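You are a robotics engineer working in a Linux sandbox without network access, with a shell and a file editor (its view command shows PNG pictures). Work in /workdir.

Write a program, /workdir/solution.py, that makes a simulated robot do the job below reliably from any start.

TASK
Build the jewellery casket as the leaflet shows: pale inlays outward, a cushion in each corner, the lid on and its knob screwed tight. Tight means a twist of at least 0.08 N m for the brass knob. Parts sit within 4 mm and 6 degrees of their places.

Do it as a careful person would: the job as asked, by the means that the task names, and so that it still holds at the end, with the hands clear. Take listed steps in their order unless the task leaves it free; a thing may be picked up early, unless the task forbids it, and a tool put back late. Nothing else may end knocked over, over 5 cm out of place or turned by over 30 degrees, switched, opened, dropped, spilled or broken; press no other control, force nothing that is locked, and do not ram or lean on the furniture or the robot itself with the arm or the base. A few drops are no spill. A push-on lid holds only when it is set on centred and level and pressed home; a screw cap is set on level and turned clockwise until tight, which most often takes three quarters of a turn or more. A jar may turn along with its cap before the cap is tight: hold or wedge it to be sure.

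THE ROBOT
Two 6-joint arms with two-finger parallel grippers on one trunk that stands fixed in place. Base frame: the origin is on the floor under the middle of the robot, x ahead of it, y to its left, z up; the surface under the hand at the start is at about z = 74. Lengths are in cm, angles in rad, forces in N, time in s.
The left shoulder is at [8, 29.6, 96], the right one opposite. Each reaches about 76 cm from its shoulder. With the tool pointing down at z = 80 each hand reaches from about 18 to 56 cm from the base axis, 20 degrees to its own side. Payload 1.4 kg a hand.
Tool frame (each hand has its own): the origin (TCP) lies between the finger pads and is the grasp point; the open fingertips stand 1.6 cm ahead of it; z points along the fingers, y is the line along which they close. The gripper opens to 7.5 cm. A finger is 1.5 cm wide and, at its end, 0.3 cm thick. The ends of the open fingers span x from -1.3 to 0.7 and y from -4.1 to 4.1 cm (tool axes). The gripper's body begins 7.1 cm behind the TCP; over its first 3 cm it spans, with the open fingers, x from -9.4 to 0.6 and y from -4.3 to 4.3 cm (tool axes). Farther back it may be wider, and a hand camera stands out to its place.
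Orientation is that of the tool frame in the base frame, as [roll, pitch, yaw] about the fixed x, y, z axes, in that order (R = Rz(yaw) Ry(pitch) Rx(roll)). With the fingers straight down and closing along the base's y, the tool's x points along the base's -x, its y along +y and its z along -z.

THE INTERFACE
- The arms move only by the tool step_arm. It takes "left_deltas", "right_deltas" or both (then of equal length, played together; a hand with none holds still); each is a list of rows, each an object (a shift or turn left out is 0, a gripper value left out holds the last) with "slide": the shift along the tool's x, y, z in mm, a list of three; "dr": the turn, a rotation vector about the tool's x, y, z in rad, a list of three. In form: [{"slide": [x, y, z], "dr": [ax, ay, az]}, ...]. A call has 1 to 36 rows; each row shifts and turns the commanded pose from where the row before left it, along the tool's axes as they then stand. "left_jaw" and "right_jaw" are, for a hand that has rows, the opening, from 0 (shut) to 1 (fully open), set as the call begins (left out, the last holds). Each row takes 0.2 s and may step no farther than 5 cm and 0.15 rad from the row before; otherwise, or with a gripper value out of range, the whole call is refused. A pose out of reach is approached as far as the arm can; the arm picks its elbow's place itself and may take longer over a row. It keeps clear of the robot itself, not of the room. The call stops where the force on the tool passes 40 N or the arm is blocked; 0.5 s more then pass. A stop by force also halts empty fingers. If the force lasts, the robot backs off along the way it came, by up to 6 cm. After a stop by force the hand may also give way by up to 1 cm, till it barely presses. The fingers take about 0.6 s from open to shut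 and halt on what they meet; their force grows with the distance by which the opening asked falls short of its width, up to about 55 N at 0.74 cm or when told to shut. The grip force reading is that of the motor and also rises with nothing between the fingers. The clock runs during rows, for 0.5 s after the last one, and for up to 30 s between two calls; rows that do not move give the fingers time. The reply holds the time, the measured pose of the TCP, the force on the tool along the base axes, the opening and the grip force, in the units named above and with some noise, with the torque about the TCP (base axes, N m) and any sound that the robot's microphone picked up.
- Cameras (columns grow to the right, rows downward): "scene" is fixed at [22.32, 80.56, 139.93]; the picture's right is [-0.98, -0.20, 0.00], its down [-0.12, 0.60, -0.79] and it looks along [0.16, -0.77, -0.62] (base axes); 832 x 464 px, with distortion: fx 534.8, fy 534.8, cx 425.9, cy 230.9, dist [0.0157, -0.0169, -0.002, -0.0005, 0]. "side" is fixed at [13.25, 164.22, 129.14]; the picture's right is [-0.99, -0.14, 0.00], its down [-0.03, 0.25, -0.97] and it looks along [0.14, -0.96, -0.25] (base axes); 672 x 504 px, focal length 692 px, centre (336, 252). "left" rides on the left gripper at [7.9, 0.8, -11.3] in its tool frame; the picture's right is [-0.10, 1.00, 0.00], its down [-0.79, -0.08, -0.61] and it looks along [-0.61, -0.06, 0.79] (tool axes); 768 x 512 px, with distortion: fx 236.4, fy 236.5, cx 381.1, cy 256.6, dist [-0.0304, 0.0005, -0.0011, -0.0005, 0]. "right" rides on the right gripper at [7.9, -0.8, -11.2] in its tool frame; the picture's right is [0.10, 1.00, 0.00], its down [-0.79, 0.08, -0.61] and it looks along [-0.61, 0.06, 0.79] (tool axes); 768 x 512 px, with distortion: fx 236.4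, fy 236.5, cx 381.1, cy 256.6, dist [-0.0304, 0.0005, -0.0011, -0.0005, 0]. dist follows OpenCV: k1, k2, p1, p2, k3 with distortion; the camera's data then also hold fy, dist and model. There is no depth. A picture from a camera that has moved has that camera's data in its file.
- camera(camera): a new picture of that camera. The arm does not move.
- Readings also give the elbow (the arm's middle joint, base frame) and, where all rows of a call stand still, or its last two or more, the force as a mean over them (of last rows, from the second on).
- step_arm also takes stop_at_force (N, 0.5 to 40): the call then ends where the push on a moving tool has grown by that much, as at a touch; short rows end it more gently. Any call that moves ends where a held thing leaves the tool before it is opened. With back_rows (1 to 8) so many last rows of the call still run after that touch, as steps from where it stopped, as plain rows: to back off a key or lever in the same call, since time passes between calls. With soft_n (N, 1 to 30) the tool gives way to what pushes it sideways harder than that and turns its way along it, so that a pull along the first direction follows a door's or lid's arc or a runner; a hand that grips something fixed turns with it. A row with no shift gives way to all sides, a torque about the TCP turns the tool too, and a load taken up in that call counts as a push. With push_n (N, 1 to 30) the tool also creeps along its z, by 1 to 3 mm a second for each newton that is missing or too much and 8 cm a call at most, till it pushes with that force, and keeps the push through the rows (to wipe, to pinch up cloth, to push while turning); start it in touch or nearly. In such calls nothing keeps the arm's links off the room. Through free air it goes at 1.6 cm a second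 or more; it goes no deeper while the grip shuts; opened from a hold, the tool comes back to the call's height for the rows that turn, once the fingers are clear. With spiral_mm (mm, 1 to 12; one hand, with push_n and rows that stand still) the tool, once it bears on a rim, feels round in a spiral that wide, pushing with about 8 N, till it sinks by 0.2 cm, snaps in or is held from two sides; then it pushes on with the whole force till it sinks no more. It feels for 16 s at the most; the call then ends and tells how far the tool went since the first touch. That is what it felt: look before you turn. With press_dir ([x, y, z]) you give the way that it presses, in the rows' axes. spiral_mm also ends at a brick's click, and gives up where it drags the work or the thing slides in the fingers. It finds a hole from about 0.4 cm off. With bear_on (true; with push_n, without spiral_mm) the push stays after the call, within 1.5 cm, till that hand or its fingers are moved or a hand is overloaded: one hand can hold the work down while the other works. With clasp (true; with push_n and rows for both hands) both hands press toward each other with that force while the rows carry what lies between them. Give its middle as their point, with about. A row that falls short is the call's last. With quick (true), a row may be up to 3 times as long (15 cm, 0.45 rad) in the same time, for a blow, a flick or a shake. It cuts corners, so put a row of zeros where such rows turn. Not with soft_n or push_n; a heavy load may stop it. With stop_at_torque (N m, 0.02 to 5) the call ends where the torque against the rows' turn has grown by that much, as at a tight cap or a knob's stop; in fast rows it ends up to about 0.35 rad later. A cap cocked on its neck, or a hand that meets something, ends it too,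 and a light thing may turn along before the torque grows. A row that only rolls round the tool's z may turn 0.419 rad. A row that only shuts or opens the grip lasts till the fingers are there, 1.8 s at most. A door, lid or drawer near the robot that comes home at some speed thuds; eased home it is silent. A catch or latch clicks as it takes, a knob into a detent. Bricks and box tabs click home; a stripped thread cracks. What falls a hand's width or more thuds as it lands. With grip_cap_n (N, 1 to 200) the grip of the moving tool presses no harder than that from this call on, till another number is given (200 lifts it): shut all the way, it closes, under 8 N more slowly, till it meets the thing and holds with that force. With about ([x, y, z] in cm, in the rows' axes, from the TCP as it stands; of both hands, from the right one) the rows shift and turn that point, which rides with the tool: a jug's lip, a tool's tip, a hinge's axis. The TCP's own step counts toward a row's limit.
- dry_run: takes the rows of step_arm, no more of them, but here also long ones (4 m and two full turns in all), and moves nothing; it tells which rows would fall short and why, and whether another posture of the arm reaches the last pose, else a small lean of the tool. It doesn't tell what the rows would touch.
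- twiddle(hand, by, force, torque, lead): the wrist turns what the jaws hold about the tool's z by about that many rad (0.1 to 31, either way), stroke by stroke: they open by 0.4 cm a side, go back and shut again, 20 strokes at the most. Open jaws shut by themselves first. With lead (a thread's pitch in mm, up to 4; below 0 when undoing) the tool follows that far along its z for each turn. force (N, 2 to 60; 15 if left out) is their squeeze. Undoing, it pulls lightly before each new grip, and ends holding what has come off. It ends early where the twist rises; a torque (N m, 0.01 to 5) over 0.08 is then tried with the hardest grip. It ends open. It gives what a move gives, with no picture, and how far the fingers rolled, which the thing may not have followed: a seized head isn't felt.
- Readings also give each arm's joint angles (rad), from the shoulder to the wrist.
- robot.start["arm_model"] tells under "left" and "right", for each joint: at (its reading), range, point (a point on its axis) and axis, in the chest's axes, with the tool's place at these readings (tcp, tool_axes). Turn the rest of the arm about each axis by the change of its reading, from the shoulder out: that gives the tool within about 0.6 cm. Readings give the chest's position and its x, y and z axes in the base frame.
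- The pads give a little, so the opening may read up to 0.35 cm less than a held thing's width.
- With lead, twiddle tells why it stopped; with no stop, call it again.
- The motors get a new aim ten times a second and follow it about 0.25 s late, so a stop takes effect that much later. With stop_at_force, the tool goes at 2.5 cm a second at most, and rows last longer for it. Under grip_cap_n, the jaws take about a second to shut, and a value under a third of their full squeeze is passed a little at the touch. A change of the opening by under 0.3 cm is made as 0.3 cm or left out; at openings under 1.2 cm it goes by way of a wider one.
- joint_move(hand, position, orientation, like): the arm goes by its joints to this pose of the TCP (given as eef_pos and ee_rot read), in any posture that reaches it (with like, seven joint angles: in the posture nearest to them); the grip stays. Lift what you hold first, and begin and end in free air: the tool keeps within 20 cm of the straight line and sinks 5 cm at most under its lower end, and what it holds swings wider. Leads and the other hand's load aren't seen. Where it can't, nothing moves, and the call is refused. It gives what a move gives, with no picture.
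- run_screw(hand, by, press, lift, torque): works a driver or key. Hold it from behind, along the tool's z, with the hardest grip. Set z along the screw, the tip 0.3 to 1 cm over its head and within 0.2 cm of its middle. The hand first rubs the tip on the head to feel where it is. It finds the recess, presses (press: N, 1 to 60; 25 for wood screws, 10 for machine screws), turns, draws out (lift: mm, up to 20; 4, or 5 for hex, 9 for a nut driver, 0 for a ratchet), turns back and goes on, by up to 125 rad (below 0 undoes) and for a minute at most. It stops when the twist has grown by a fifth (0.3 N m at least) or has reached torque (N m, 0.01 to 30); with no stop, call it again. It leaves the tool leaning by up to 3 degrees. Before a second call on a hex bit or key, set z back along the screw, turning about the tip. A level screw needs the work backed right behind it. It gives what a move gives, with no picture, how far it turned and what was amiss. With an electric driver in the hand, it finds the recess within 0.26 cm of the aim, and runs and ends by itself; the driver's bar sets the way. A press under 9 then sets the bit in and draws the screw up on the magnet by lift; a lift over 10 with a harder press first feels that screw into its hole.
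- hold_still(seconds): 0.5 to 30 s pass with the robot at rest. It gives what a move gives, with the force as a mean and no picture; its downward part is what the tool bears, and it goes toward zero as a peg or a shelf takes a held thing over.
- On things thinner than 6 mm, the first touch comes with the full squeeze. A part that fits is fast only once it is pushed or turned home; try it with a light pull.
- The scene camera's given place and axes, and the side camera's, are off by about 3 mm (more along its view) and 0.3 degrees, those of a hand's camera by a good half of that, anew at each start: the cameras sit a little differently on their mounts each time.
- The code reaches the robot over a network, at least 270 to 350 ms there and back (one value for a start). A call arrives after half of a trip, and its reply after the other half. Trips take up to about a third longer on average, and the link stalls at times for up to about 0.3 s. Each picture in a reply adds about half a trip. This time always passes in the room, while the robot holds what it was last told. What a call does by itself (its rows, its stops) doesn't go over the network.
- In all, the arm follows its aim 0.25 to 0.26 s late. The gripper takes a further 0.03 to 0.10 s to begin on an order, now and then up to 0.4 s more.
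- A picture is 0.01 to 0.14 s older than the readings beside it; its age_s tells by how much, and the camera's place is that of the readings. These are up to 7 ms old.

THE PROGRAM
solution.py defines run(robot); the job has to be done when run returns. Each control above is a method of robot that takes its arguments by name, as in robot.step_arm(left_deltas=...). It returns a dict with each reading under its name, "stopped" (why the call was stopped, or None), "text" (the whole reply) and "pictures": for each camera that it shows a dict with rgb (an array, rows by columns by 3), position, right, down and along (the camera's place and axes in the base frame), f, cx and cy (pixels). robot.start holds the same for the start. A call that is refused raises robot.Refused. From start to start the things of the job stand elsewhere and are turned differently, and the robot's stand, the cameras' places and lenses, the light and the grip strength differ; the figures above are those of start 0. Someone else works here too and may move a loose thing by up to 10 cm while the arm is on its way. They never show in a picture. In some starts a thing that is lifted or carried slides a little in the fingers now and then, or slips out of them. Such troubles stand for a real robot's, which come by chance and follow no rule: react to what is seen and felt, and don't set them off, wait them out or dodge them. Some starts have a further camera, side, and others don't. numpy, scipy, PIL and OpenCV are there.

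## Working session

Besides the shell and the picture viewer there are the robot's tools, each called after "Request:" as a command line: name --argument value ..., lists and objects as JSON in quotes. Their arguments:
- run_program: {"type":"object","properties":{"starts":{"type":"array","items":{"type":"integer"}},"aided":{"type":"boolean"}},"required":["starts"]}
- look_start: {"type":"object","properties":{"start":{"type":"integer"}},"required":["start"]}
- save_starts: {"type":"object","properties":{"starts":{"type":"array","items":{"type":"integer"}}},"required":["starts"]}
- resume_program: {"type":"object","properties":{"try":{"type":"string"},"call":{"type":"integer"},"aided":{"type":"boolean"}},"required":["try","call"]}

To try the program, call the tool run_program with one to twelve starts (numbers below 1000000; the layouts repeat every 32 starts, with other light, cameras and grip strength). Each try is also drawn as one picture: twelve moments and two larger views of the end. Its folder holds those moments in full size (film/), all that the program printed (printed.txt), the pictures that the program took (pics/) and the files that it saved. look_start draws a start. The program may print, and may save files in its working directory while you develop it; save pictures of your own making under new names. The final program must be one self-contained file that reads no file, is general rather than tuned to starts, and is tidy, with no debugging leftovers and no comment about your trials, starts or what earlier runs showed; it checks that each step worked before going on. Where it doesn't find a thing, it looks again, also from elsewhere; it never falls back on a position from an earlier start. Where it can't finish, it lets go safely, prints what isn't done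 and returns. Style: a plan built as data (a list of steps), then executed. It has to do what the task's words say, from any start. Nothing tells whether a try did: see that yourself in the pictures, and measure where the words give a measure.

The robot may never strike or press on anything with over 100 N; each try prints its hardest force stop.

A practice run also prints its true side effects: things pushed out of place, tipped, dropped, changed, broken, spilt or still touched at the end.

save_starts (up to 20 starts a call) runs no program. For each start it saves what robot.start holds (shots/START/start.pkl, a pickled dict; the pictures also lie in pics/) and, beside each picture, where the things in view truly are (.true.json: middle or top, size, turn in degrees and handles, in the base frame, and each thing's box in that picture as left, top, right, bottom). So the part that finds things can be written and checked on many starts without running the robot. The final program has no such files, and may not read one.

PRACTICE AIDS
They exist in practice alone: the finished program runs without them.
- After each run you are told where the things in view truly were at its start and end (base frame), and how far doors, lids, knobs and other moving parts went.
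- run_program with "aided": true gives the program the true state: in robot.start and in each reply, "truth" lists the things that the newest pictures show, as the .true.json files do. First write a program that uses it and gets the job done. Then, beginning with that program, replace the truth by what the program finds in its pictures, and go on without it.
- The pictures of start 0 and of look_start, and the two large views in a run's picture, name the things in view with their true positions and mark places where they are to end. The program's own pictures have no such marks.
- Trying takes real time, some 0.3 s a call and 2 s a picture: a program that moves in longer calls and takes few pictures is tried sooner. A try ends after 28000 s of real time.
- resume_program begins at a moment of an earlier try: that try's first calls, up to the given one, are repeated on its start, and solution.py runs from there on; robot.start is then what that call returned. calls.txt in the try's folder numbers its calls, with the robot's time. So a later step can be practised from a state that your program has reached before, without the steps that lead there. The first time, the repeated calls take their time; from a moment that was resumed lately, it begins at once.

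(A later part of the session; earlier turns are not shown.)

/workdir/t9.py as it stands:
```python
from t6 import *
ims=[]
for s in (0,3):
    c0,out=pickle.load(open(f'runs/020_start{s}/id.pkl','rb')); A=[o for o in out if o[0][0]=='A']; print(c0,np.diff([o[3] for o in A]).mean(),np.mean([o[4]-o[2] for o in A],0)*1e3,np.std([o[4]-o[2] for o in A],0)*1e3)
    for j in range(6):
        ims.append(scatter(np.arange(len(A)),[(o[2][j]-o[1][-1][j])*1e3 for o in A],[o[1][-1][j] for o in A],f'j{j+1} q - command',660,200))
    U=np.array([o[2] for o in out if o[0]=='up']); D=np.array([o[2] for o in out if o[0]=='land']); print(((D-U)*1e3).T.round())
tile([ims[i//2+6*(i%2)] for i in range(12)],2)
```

Request:
run_program --starts '[0,3]'

```text
start 0: the program ran to its end; ended at 535 s after 271 calls; force stops 0; side effects: none; picture: runs/020_start0/film.png
truly, at the start (base frame, cm): corner post middle [40.5, 25.8, 78.2], turned 7.0 degrees; corner post middle [26.6, 26.7, 78.2], turned -94.0 degrees; corner post middle [22.3, 26.8, 77.1], turned -10.0 degrees; corner post middle [23.7, -16.6, 77.1], turned -48.0 degrees; long side panel middle [53.4, 34.5, 77.6], turned -90.0 degrees; long side panel middle [49.1, 34.5, 77.6], turned -90.0 degrees; short end panel middle [44.8, 34.5, 77.6], turned -90.0 degrees; short end panel middle [40.5, 34.5, 77.6], turned -90.0 degrees; long divider middle [36.2, 34.5, 76.8], turned -90.0 degrees; cross divider middle [31.9, 34.5, 76.8], turned -90.0 degrees; cross divider middle [27.6, 34.5, 76.8], turned -90.0 degrees; red velvet cushion middle [37.4, -18.9, 76.5], turned 177.0 degrees; red velvet cushion middle [28.7, -28.7, 76.0], turned 53.0 degrees; red velvet cushion middle [25.0, -7.8, 76.5],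 turned 69.0 degrees; red velvet cushion middle [23.4, 8.8, 76.2], turned 131.0 degrees; casket lid middle [48.7, -15.0, 77.5], turned -90.0 degrees
truly, at the end (base frame, cm): corner post middle [40.5, 25.8, 78.2], turned 7.0 degrees; corner post middle [26.6, 26.7, 78.2], turned -94.0 degrees; corner post middle [22.3, 26.8, 77.1], turned -10.0 degrees; corner post middle [23.7, -16.6, 77.1], turned -48.0 degrees; long side panel middle [53.4, 34.5, 77.6], turned -90.0 degrees; long side panel middle [49.1, 34.5, 77.6], turned -90.0 degrees; short end panel middle [44.8, 34.5, 77.6], turned -90.0 degrees; short end panel middle [40.5, 34.5, 77.6], turned -90.0 degrees; long divider middle [36.2, 34.5, 76.8], turned -90.0 degrees; cross divider middle [31.9, 34.5, 76.8], turned -90.0 degrees; cross divider middle [27.6, 34.5, 76.8], turned -90.0 degrees; red velvet cushion middle [37.4, -18.9, 76.5], turned 177.0 degrees; red velvet cushion middle [28.7, -28.7, 76.0], turned 53.0 degrees; red velvet cushion middle [25.0, -7.8, 76.5], turned 69.0 degrees; red velvet cushion middle [23.4, 8.8, 76.2], turned 131.0 degrees; casket lid middle [48.7, -15.0, 77.5], turned -90.0 degrees

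start 3: the program ran to its end; ended at 537 s after 271 calls; force stops 0; side effects: none; picture: runs/020_start3/film.png
truly, at the start (base frame, cm): corner post middle [26.8, 10.6, 77.1], turned 128.0 degrees; corner post middle [27.0, 1.5, 77.1], turned -111.0 degrees; corner post middle [31.1, -7.4, 78.2], turned 57.0 degrees; corner post middle [36.1, 14.5, 78.2], turned 32.0 degrees; long side panel middle [58.4, 24.5, 77.6], turned -90.0 degrees; long side panel middle [54.1, 24.5, 77.6], turned -90.0 degrees; short end panel middle [49.8, 24.5, 77.6], turned -90.0 degrees; short end panel middle [45.5, 24.5, 77.6], turned -90.0 degrees; long divider middle [41.2, 24.5, 76.8], turned -90.0 degrees; cross divider middle [36.9, 24.5, 76.8], turned -90.0 degrees; cross divider middle [32.6, 24.5, 76.8], turned -90.0 degrees; red velvet cushion middle [34.5, -38.0, 76.2], turned -117.0 degrees; red velvet cushion middle [42.6, -24.7, 76.5], turned -143.0 degrees; red velvet cushion middle [27.2, -21.2, 75.9], turned 161.0 degrees; red velvet cushion middle [30.9, -30.6, 76.5], turned 178.0 degrees; casket lid middle [53.7, -25.0, 77.5], turned -90.0 degrees
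truly, at the end (base frame, cm): corner post middle [26.8, 10.6, 77.1], turned 128.0 degrees; corner post middle [27.0, 1.5, 77.1], turned -111.0 degrees; corner post middle [31.1, -7.4, 78.2], turned 57.0 degrees; corner post middle [36.1, 14.5, 78.2], turned 32.0 degrees; long side panel middle [58.4, 24.5, 77.6], turned -90.0 degrees; long side panel middle [54.1, 24.5, 77.6], turned -90.0 degrees; short end panel middle [49.8, 24.5, 77.6], turned -90.0 degrees; short end panel middle [45.5, 24.5, 77.6], turned -90.0 degrees; long divider middle [41.2, 24.5, 76.8], turned -90.0 degrees; cross divider middle [36.9, 24.5, 76.8], turned -90.0 degrees; cross divider middle [32.6, 24.5, 76.8], turned -90.0 degrees; red velvet cushion middle [34.5, -38.0, 76.2], turned -117.0 degrees; red velvet cushion middle [42.6, -24.7, 76.5], turned -143.0 degrees; red velvet cushion middle [27.2, -21.2, 75.9], turned 161.0 degrees; red velvet cushion middle [30.9, -30.6, 76.5], turned 178.0 degrees; casket lid middle [53.7, -25.0, 77.5], turned -90.0 degrees
```

```bash
cd /workdir; python t9.py
```

```text
[-0.462  1.005  0.477  1.651 -0.001 -0.456] 1.8694214876033057 [-0.103  0.226  0.191 -0.007  0.059  0.12 ] [0.625 0.555 0.464 0.581 0.463 0.485]
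[[ 2. -1. -0.  1.  1. -0. -0. -1.  0.  1.  1.  1.]
 [52. 51. 61. 73. 64. 55. 62. 61. 68. 60. 65. 69.]
 [ 7.  3.  1.  1. -2.  0. -1. -0. -0. -1.  1. -2.]
 [-2.  2.  2.  2.  2.  1.  4.  3.  3.  3.  2.  4.]
 [ 1.  2.  1.  0. -0.  1.  1.  1.  0.  0.  0.  0.]
 [-0. -1. -0. -0.  1. -0.  0.  0.  0. -1. -1.  0.]]
[-0.656  1.05   0.389  1.448  0.174  0.937] 1.871487603305785 [ 0.339 -0.106  0.405  0.422  0.034 -0.208] [0.597 0.545 0.431 0.581 0.417 0.448]
[[ -0.  -1.  -1.   0.  -0.  -3.  -2.  -1.   1.  -1.  -1.  -0.]
 [ 53.  64.  55.  48.  56.  67.  44.  41.  81.  71.  46.  63.]
 [  3.  -4.   2.  13.  -7.  -9.   8.  23. -32.  -1.  19.  -3.]
 [ -2.   2.  -1.  -2.   5.   6.   0.  -7.  10.  -1.  -4.   4.]
 [  1.   2.   2.   0.   0.   1.   1.   1.   1.   0.   1.   0.]
 [ -1.  -0.   0.   1.   1.  -0.  -1.   1.   1.  -1.   0.  -0.]]
```

View /workdir/v/a.png

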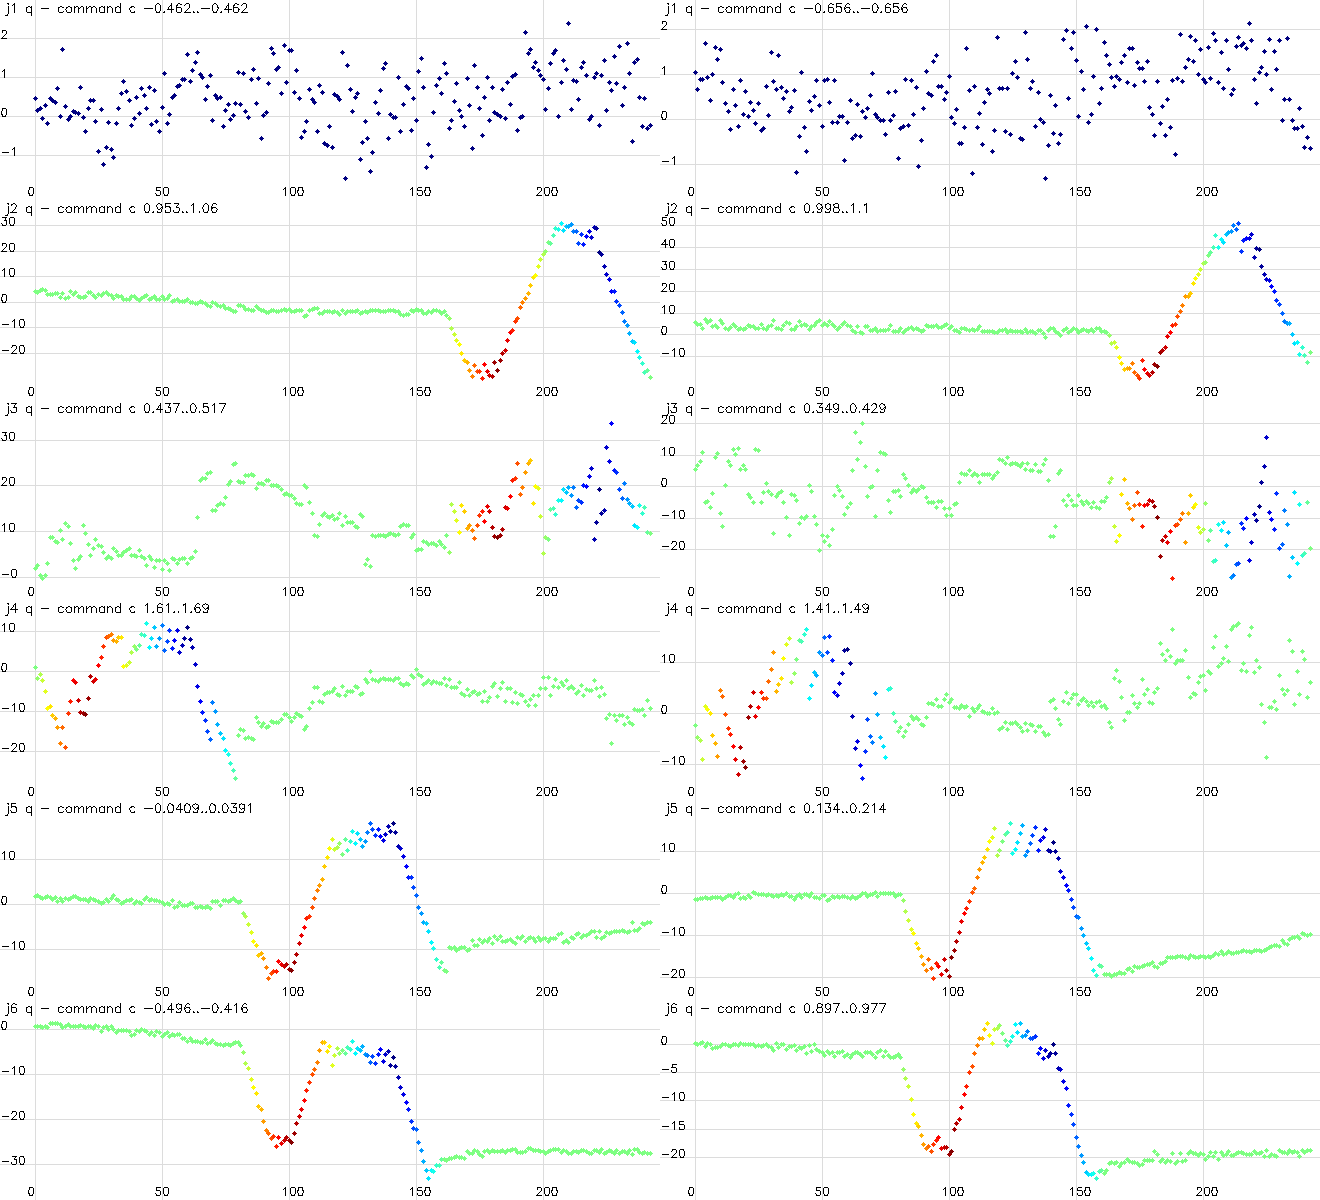

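```bash
cd /workdir; wc -l src/*.py; cat src/devtools.py src/geom.py src/solid.py src/kit.py
```

```text
  190 src/arm.py
   42 src/devtools.py
  238 src/find.py
  102 src/geom.py
  203 src/hand.py
   91 src/job.py
   73 src/kit.py
  189 src/plan.py
   66 src/room.py
  229 src/see.py
  113 src/solid.py
  166 src/work.py
 1702 total
"""Development only: logging. Lines that end in '# dev' are stripped by build.py."""
import numpy as np, pickle, time, zlib
np.set_printoptions(precision=2,suppress=True,linewidth=200)
MM=np.array([10,10,10,57.3,57.3,57.3])
NOTES=[]; STATE=dict(calls=0,shots=0,quiet=False)
def note(*a,**k):
    if 'view' in k:
        v=k.pop('view'); k['T']=v.T.copy(); k['mask']=zlib.compress(np.packbits(v.mask).tobytes()); k['shot']=STATE['shots']; v.call=STATE['calls']
    if 'body' in k:
        b=k.pop('body'); k['name']=b.name; k['pose']=b.T.copy(); k['of_shot']=STATE['shots']
    NOTES.append((STATE['calls'],a,k))
    if not STATE['quiet']:
        with open('notes.txt','a') as f: print(f"[{STATE['calls']}]",*[round(float(x),3) if isinstance(x,(float,np.floating)) else x for x in a],file=f)
class Spy:
    def __init__(s,robot): s._r=robot; s.start=robot.start; s.Refused=robot.Refused; s.log=[]
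    def __getattr__(s,n):
        if n.startswith('__'): raise AttributeError(n)
        f=getattr(s._r,n)
        def g(**k):
            STATE['calls']+=1; STATE['shots']+=n=='camera'; r=f(**k); s.log.append((n,k,{a:b for a,b in r.items() if a!='pictures'}))
            t=[l for l in r['text'].split('\n') if not l.startswith(('time_s','left_','right_','chest','left joints','right joints'))]
            if n not in('camera','dry_run') and t or 'short' in r['text']: note('TEXT',t)
            return r
        return g
    def save(s): pickle.dump(dict(log=s.log,start=s.start,notes=NOTES),open('log.pkl','wb'))
class _P(pickle.Pickler):
    def persistent_id(s,o):
        if isinstance(o,Spy): return 'robot'
        if type(o).__name__=='Shape':
            import kit; return [n for n,v in vars(kit).items() if v is o][0]
        if type(o).__name__=='View': return 'view'
def checkpoint(job,label=''):
    note('CHECKPOINT',label)
    with open(f"ck{STATE['calls']:04d}.pkl",'wb') as f: _P(f).dump(job.__dict__)
def restore(job,robot):
    import kit,json
    if robot.start['time_s']<1: return False
    path=json.load(open('/workdir/resume.json'))['file']
    class U(pickle.Unpickler):
        def persistent_load(s,n): return robot if n=='robot' else None if n=='view' else getattr(kit,n)
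    job.__dict__.update(U(open(path,'rb')).load()); STATE['calls']=int(path[-8:-4])
    return True
import numpy as np
from scipy.spatial.transform import Rotation
from devtools import *  # dev

# ---------------------------------------------------------------- geometry

X, Y, Z = np.eye(3)
DOWN = np.diag([-1., 1., -1.])
DEG = np.pi / 180


def expm(v):
    return Rotation.from_rotvec(v).as_matrix()


def logm(R):
    return Rotation.from_matrix(R).as_rotvec()


def rx(a):
    c, s = np.cos(a), np.sin(a)
    return np.array([[1, 0, 0], [0, c, -s], [0, s, c]])


def ry(a):
    c, s = np.cos(a), np.sin(a)
    return np.array([[c, 0, s], [0, 1, 0], [-s, 0, c]])


def rz(a):
    c, s = np.cos(a), np.sin(a)
    return np.array([[c, -s, 0], [s, c, 0], [0, 0, 1]])


def frame(p=(0, 0, 0), R=None):
    T = np.eye(4)
    T[:3, 3] = p
    if R is not None:
        T[:3, :3] = R
    return T


def inv(T):
    return frame(-T[:3, :3].T @ T[:3, 3], T[:3, :3].T)


def apply(T, P):
    return np.asarray(P, float) @ T[:3, :3].T + T[:3, 3]


def moved(T, x):
    """T shifted by x[:3] and turned by x[3:] along its own axes."""
    return T @ frame(x[:3], expm(x[3:]))


def shifted(T, d):
    """T shifted along the base axes."""
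    return frame(T[:3, 3] + d, T[:3, :3])


def twisted(T, x):
    """T shifted by x[:3] and turned by x[3:] along the base axes."""
    return frame(T[:3, 3] + x[:3], expm(x[3:]) @ T[:3, :3])


def twist(A, B):
    """Shift and turn, along the base axes, that take A to B."""
    return np.r_[B[:3, 3] - A[:3, 3], logm(B[:3, :3] @ A[:3, :3].T)]


def apart(A, B):
    """Distance and angle between two frames."""
    x = twist(A, B)
    return np.linalg.norm(x[:3]), np.linalg.norm(x[3:])


def between(A, B, step=1.5, turn=0.1):
    """Frames along the straight way from A (left out) to B."""
    x = twist(A, B)
    n = int(max(1, np.ceil(np.linalg.norm(x[:3]) / step), np.ceil(np.linalg.norm(x[3:]) / turn)))
    return [twisted(A, x * i / n) for i in range(1, n + 1)]


def downward(yaw=0., pitch=0., roll=0.):
    """Tool axes with the fingers down, then leant ahead (pitch), to the left (roll) and yawed."""
    return rz(yaw) @ ry(-pitch) @ rx(roll) @ DOWN


def heading(T):
    return np.arctan2(T[1, 0], T[0, 0])


def wrapped(a):
    return (a + np.pi) % (2 * np.pi) - np.pi


def unit(v):
    return v / (np.linalg.norm(v, axis=-1, keepdims=True) + 1e-12)


def grid(*axes):
    return np.stack(np.meshgrid(*axes, indexing='ij'), -1).reshape(-1, len(axes))
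from geom import *

# ---------------------------------------------------------------- solids made of boxes

AIR, TABLE, BEECH, FELT, WALNUT, VELVET, MAPLE, BRASS, PAPER, STEEL, UNKNOWN = range(11)
COLOURS = np.array([(1, 1, 1), (215, 185, 125), (215, 170, 105), (75, 110, 75), (115, 72, 42),
                    (145, 45, 52), (220, 190, 125), (190, 150, 50), (215, 200, 180), (70, 70, 72),
                    (190, 170, 150)], float)


def box(x, y, z, material=AIR):
    """Each extent is a half width about zero or a pair of bounds."""
    spans = np.array([(-a, a) if np.isscalar(a) else sorted(a) for a in (x, y, z)], float)
    return spans[:, 0], spans[:, 1], material


def cut(solid, *voids):
    """The boxes that are left of a box once the voids are taken out of it."""
    boxes = [solid]
    for void_lo, void_hi, _ in voids:
        left = []
        for lo, hi, material in boxes:
            if (np.minimum(hi, void_hi) - np.maximum(lo, void_lo) <= 1e-6).any():
                left.append((lo, hi, material))
                continue
            for a in (2, 0, 1):
                axis = np.arange(3) == a
                if void_lo[a] > lo[a] + 1e-6:
                    left.append((lo, np.where(axis, void_lo, hi), material))
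                    lo = np.where(axis, void_lo, lo)
                if void_hi[a] < hi[a] - 1e-6:
                    left.append((np.where(axis, void_hi, lo), hi, material))
                    hi = np.where(axis, void_hi, hi)
        boxes = left
    return boxes


def turned(profile, squareness=2.):
    """Points on rings (radius, height) about z; they are circles, or rounded squares if squarer."""
    way = np.stack([f(np.arange(40) * np.pi / 20) for f in (np.cos, np.sin)], 1)
    way /= np.linalg.norm(way, squareness, axis=1)[:, None]
    return np.vstack([np.c_[radius * way, np.full(40, z)] for radius, z in profile])


class Shape:
    """A union of boxes, with sample points (P) and directions (D) along its edges.

    A round thing also has a skin: points on its surface, whose outline is what pictures show of it.
    """

    def __init__(self, boxes, spacing=0.5, skin=None):
        self.skin = skin
        self.lo, self.hi, self.mat = (np.array(column) for column in zip(*boxes))
        self.bounds, self.volume = np.array([self.lo.min(0), self.hi.max(0)]), (self.hi - self.lo).prod(1).sum()
        points, axes = [], []
        for lo, size in zip(self.lo, self.hi - self.lo):
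            for a in np.flatnonzero((size > 0.12) & (size < 100)):
                n = int(max(1, round(min(size[a] / spacing, 1.7 * (size[a] / spacing) ** 0.75))))
                points.append(lo + size * np.roll(grid((np.arange(n) + 0.5) / n, (0, 1), (0, 1)), a, 1))
                axes += [a] * 4 * n
        P, A, E = np.vstack(points), np.array(axes), np.eye(3)
        around = np.sort([self.material(P + 0.02 * (u * E[(A + 1) % 3] + v * E[(A + 2) % 3]))
                          for u in (-1, 1) for v in (-1, 1)], 0)
        air = (around == AIR).sum(0)
        keep = np.flatnonzero((air == 1) | (air == 3) | ((air == 2) & (around[2] != around[3])))
        keep = keep[np.unique(np.round(2 * P[keep] / spacing + 0.13), axis=0, return_index=True)[1]]
        self.P, self.D = (P[keep], E[A[keep]]) if skin is None else (skin, None)

    def material(self, P):
        inside = ((P[:, None] > self.lo) & (P[:, None] < self.hi)).all(2)
        return np.where(inside.any(1), self.mat[::-1][inside[:, ::-1].argmax(1)], AIR)

    def cast(self, origin, rays):
        """The rays that hit, with the length, material and face axis of each hit."""
        k = 1 / np.where(np.abs(rays) < 1e-9, 1e-9, rays).T
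        a, b = (self.bounds - origin)[:, :, None] * k
        near = np.flatnonzero(np.minimum(a, b).max(0) < np.maximum(a, b).min(0))
        k = k[:, near]
        best, mat, axis = np.full(len(near), np.inf), np.zeros(len(near), int), np.zeros(len(near), int)
        for lo, hi, material in zip(self.lo - origin, self.hi - origin, self.mat) if len(near) else ():
            a, b = lo[:, None] * k, hi[:, None] * k
            enter = np.minimum(a, b)
            t = enter.max(0)
            hit = np.flatnonzero((t < np.maximum(a, b).min(0)) & (t > 0) & (t < best + 1e-4))
            best[hit], mat[hit], axis[hit] = t[hit], material, enter[:, hit].argmax(0)
        ok = np.isfinite(best)
        return near[ok], best[ok], mat[ok], axis[ok]


class Body:
    """A named shape at a pose T in the base frame; a firm one may serve as a landmark."""

    def __init__(self, name, shape, T, firm=False):
        self.name, self.shape, self.T, self.firm = name, shape, T, firm
        self.seat, self.barred, self.merit, self.margin = None, [], 0, 0

    def middle(self):
        return apply(self.T, self.shape.bounds.mean(0))


def cast(bodies, origin, rays):
    """For each ray: length to the first hit, its material, the body's number and the normal."""
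    n = len(rays)
    length, mat, who, normal = np.full(n, 1e4), np.full(n, UNKNOWN), np.full(n, -1), np.zeros((n, 3))
    for j, body in enumerate(bodies):
        R = body.T[:3, :3]
        local = rays @ R
        hits = body.shape.cast((origin - body.T[:3, 3]) @ R, local)
        nearer = hits[1] < length[hits[0]]
        i, t, material, axis = (column[nearer] for column in hits)
        length[i], mat[i], who[i] = t, material, j
        normal[i] = -np.sign(local[i, axis])[:, None] * R.T[axis]
    return length, mat, who, normal
from solid import *

# ---------------------------------------------------------------- the kit
# The bench frame has its origin on the floor under the middle of the casket's base.

TABLE_Z, MAT_Z, FLOOR_Z, RIM_Z = 74.0, 75.1, 76.7, 81.7
TABLE_EDGE, MAT_X, MAT_Y = -24.7, (-20.5, 11.5), 37.0
HOLE_X, HOLE_Y, SLOT_Y = 5.6, 8.0, 2.6
POST_HALF, POST_TALL, TENON_TALL = 0.89, 6.25, 1.25
PANEL_HALF, PANEL_TALL, DIVIDER_HALF, DIVIDER_TALL = 0.35, 5.0, 0.2, 3.4
STRIP_X, STRIP_Z, STRIP_HOLES = -15.5, 76.4, (-7.5, -2.0, 3.5, 9.0)
RACK_X, RACK_PITCH, RACK_Y, RACK_Z = 8.4, 4.3, 24.5, 76.08
LID_REST, LID_PLUG, LID_TOP, STUD_TOP = (3.7, -25.0, 76.5), 0.7, 1.28, 2.0
CUSHION_HALF, CUSHION_TALL = 2.15, 2.8
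CORNERS = ((1, 1), (-1, 1), (-1, -1), (1, -1))


def panel_shape(half_length, grooves):
    """Lies along y with its inlay facing -x and its origin in the middle of its lower edge."""
    voids = [box((0.06, 1), (y - 0.255, y + 0.255), 9) for y in grooves]
    return Shape(cut(box(PANEL_HALF, half_length, (0, PANEL_TALL), WALNUT), *voids)
                 + [box((-PANEL_HALF, -0.3), half_length - 1.58, (1.76, 3.27), MAPLE)])


def divider_shape(half_length, slots, slot_z):
    voids = [box(1, (y - 0.255, y + 0.255), slot_z) for y in slots]
    return Shape(cut(box(DIVIDER_HALF, half_length, (0, DIVIDER_TALL), MAPLE), *voids))


# A post has its origin at the tip of its tenon and its grooves in the faces toward -x and -y.
POST = Shape(cut(box(POST_HALF, POST_HALF, (TENON_TALL, POST_TALL), WALNUT),
                 box((-2, -0.5), 0.4, 9), box(0.4, (-2, -0.5), 9))
             + [box(0.43, 0.43, (0, TENON_TALL), WALNUT)], 0.3)
LONG_PANEL = panel_shape(7.44, (-SLOT_Y, SLOT_Y))
SHORT_PANEL = panel_shape(5.04, (0,))
LONG_DIVIDER = divider_shape(7.88, (-SLOT_Y, SLOT_Y), (1.67, 9))
CROSS_DIVIDER = divider_shape(5.48, (0,), (-9, 1.73))
RACKED = (LONG_PANEL, LONG_PANEL, SHORT_PANEL, SHORT_PANEL, LONG_DIVIDER, CROSS_DIVIDER, CROSS_DIVIDER)
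LID = Shape([box(4.6, 7.0, (0, LID_PLUG), WALNUT), box(6.76, 9.19, (LID_PLUG, LID_TOP), WALNUT),
             box(4.21, 6.6, (LID_TOP - 0.05, LID_TOP), MAPLE)])
CUSHION = Shape([box(*half, (0, CUSHION_TALL), VELVET) for half in ((2.1, 1.1), (1.1, 2.1), (1.75, 1.75))],
                skin=turned([(2.05, 0), (2.17, 0.3), (2.17, 2.55), (2.0, 2.85)], 3.3))
KNOB = Shape([box(*half, (1.3, 2.4), BRASS) for half in ((1.15, 0.55), (0.55, 1.15), (0.9, 0.9))],
             skin=turned([(1.2, 1.5), (1.2, 2.25), (0.6, 2.5)]))
# The leaflet has its origin in the middle of its lower edge and leans back toward +x.
LEAFLET = Shape([box((0, 0.3), 21.2, (0, 30.5), PAPER)], 0.2)
LEAFLET_LEAN = 28 * DEG
# The shelf that the robot's arms stand on, in the base frame.
PLATFORM = Shape([box((-8, 16.5), 46, (80, 85.3), STEEL)], 0.4)


def bench_shape():
    """The table, the mat, and what is fixed on it: base, cleats, holed strip and rack."""
    boxes = [box((TABLE_EDGE, 150), 150, (70, TABLE_Z), TABLE), box(MAT_X, MAT_Y, (TABLE_Z, 75.03), BEECH),
             box((MAT_X[0] + 0.74, MAT_X[1] - 0.74), MAT_Y - 0.73, (74.5, 75.15), FELT)]
    holes = [box((a * HOLE_X - 0.47, a * HOLE_X + 0.47), (b * HOLE_Y - 0.47, b * HOLE_Y + 0.47), 99)
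             for a, b in CORNERS]
    boxes += cut(box(7.19, 9.59, (MAT_Z, FLOOR_Z), WALNUT), *holes)
    boxes.append(box(5.0, 6.9, (FLOOR_Z - 0.1, FLOOR_Z), VELVET))
    for a in (-1, 1):
        boxes += [box((a * 7.27, a * 8.25), 4.99, (MAT_Z, 75.87), BEECH),
                  box(3.49, (a * 9.67, a * 10.65), (MAT_Z, 75.87), BEECH)]
    holes = [box((STRIP_X - 0.48, STRIP_X + 0.48), (y - 0.48, y + 0.48), 99) for y in STRIP_HOLES]
    boxes += cut(box((STRIP_X - 1.41, STRIP_X + 1.41), (-8.91, 10.41), (MAT_Z, STRIP_Z), BEECH), *holes)
    for k, shape in enumerate(RACKED):
        middle, half = np.array([RACK_X - k * RACK_PITCH, RACK_Y]), shape.bounds[1, :2]
        outer, inner = half + (0.54, 0.6), half + 0.05
        boxes += cut(box(*zip(middle - outer, middle + outer), (MAT_Z, RACK_Z), BEECH),
                     box(*zip(middle - inner, middle + inner), 99))
    return Shape(boxes)


BENCH = bench_shape()
```

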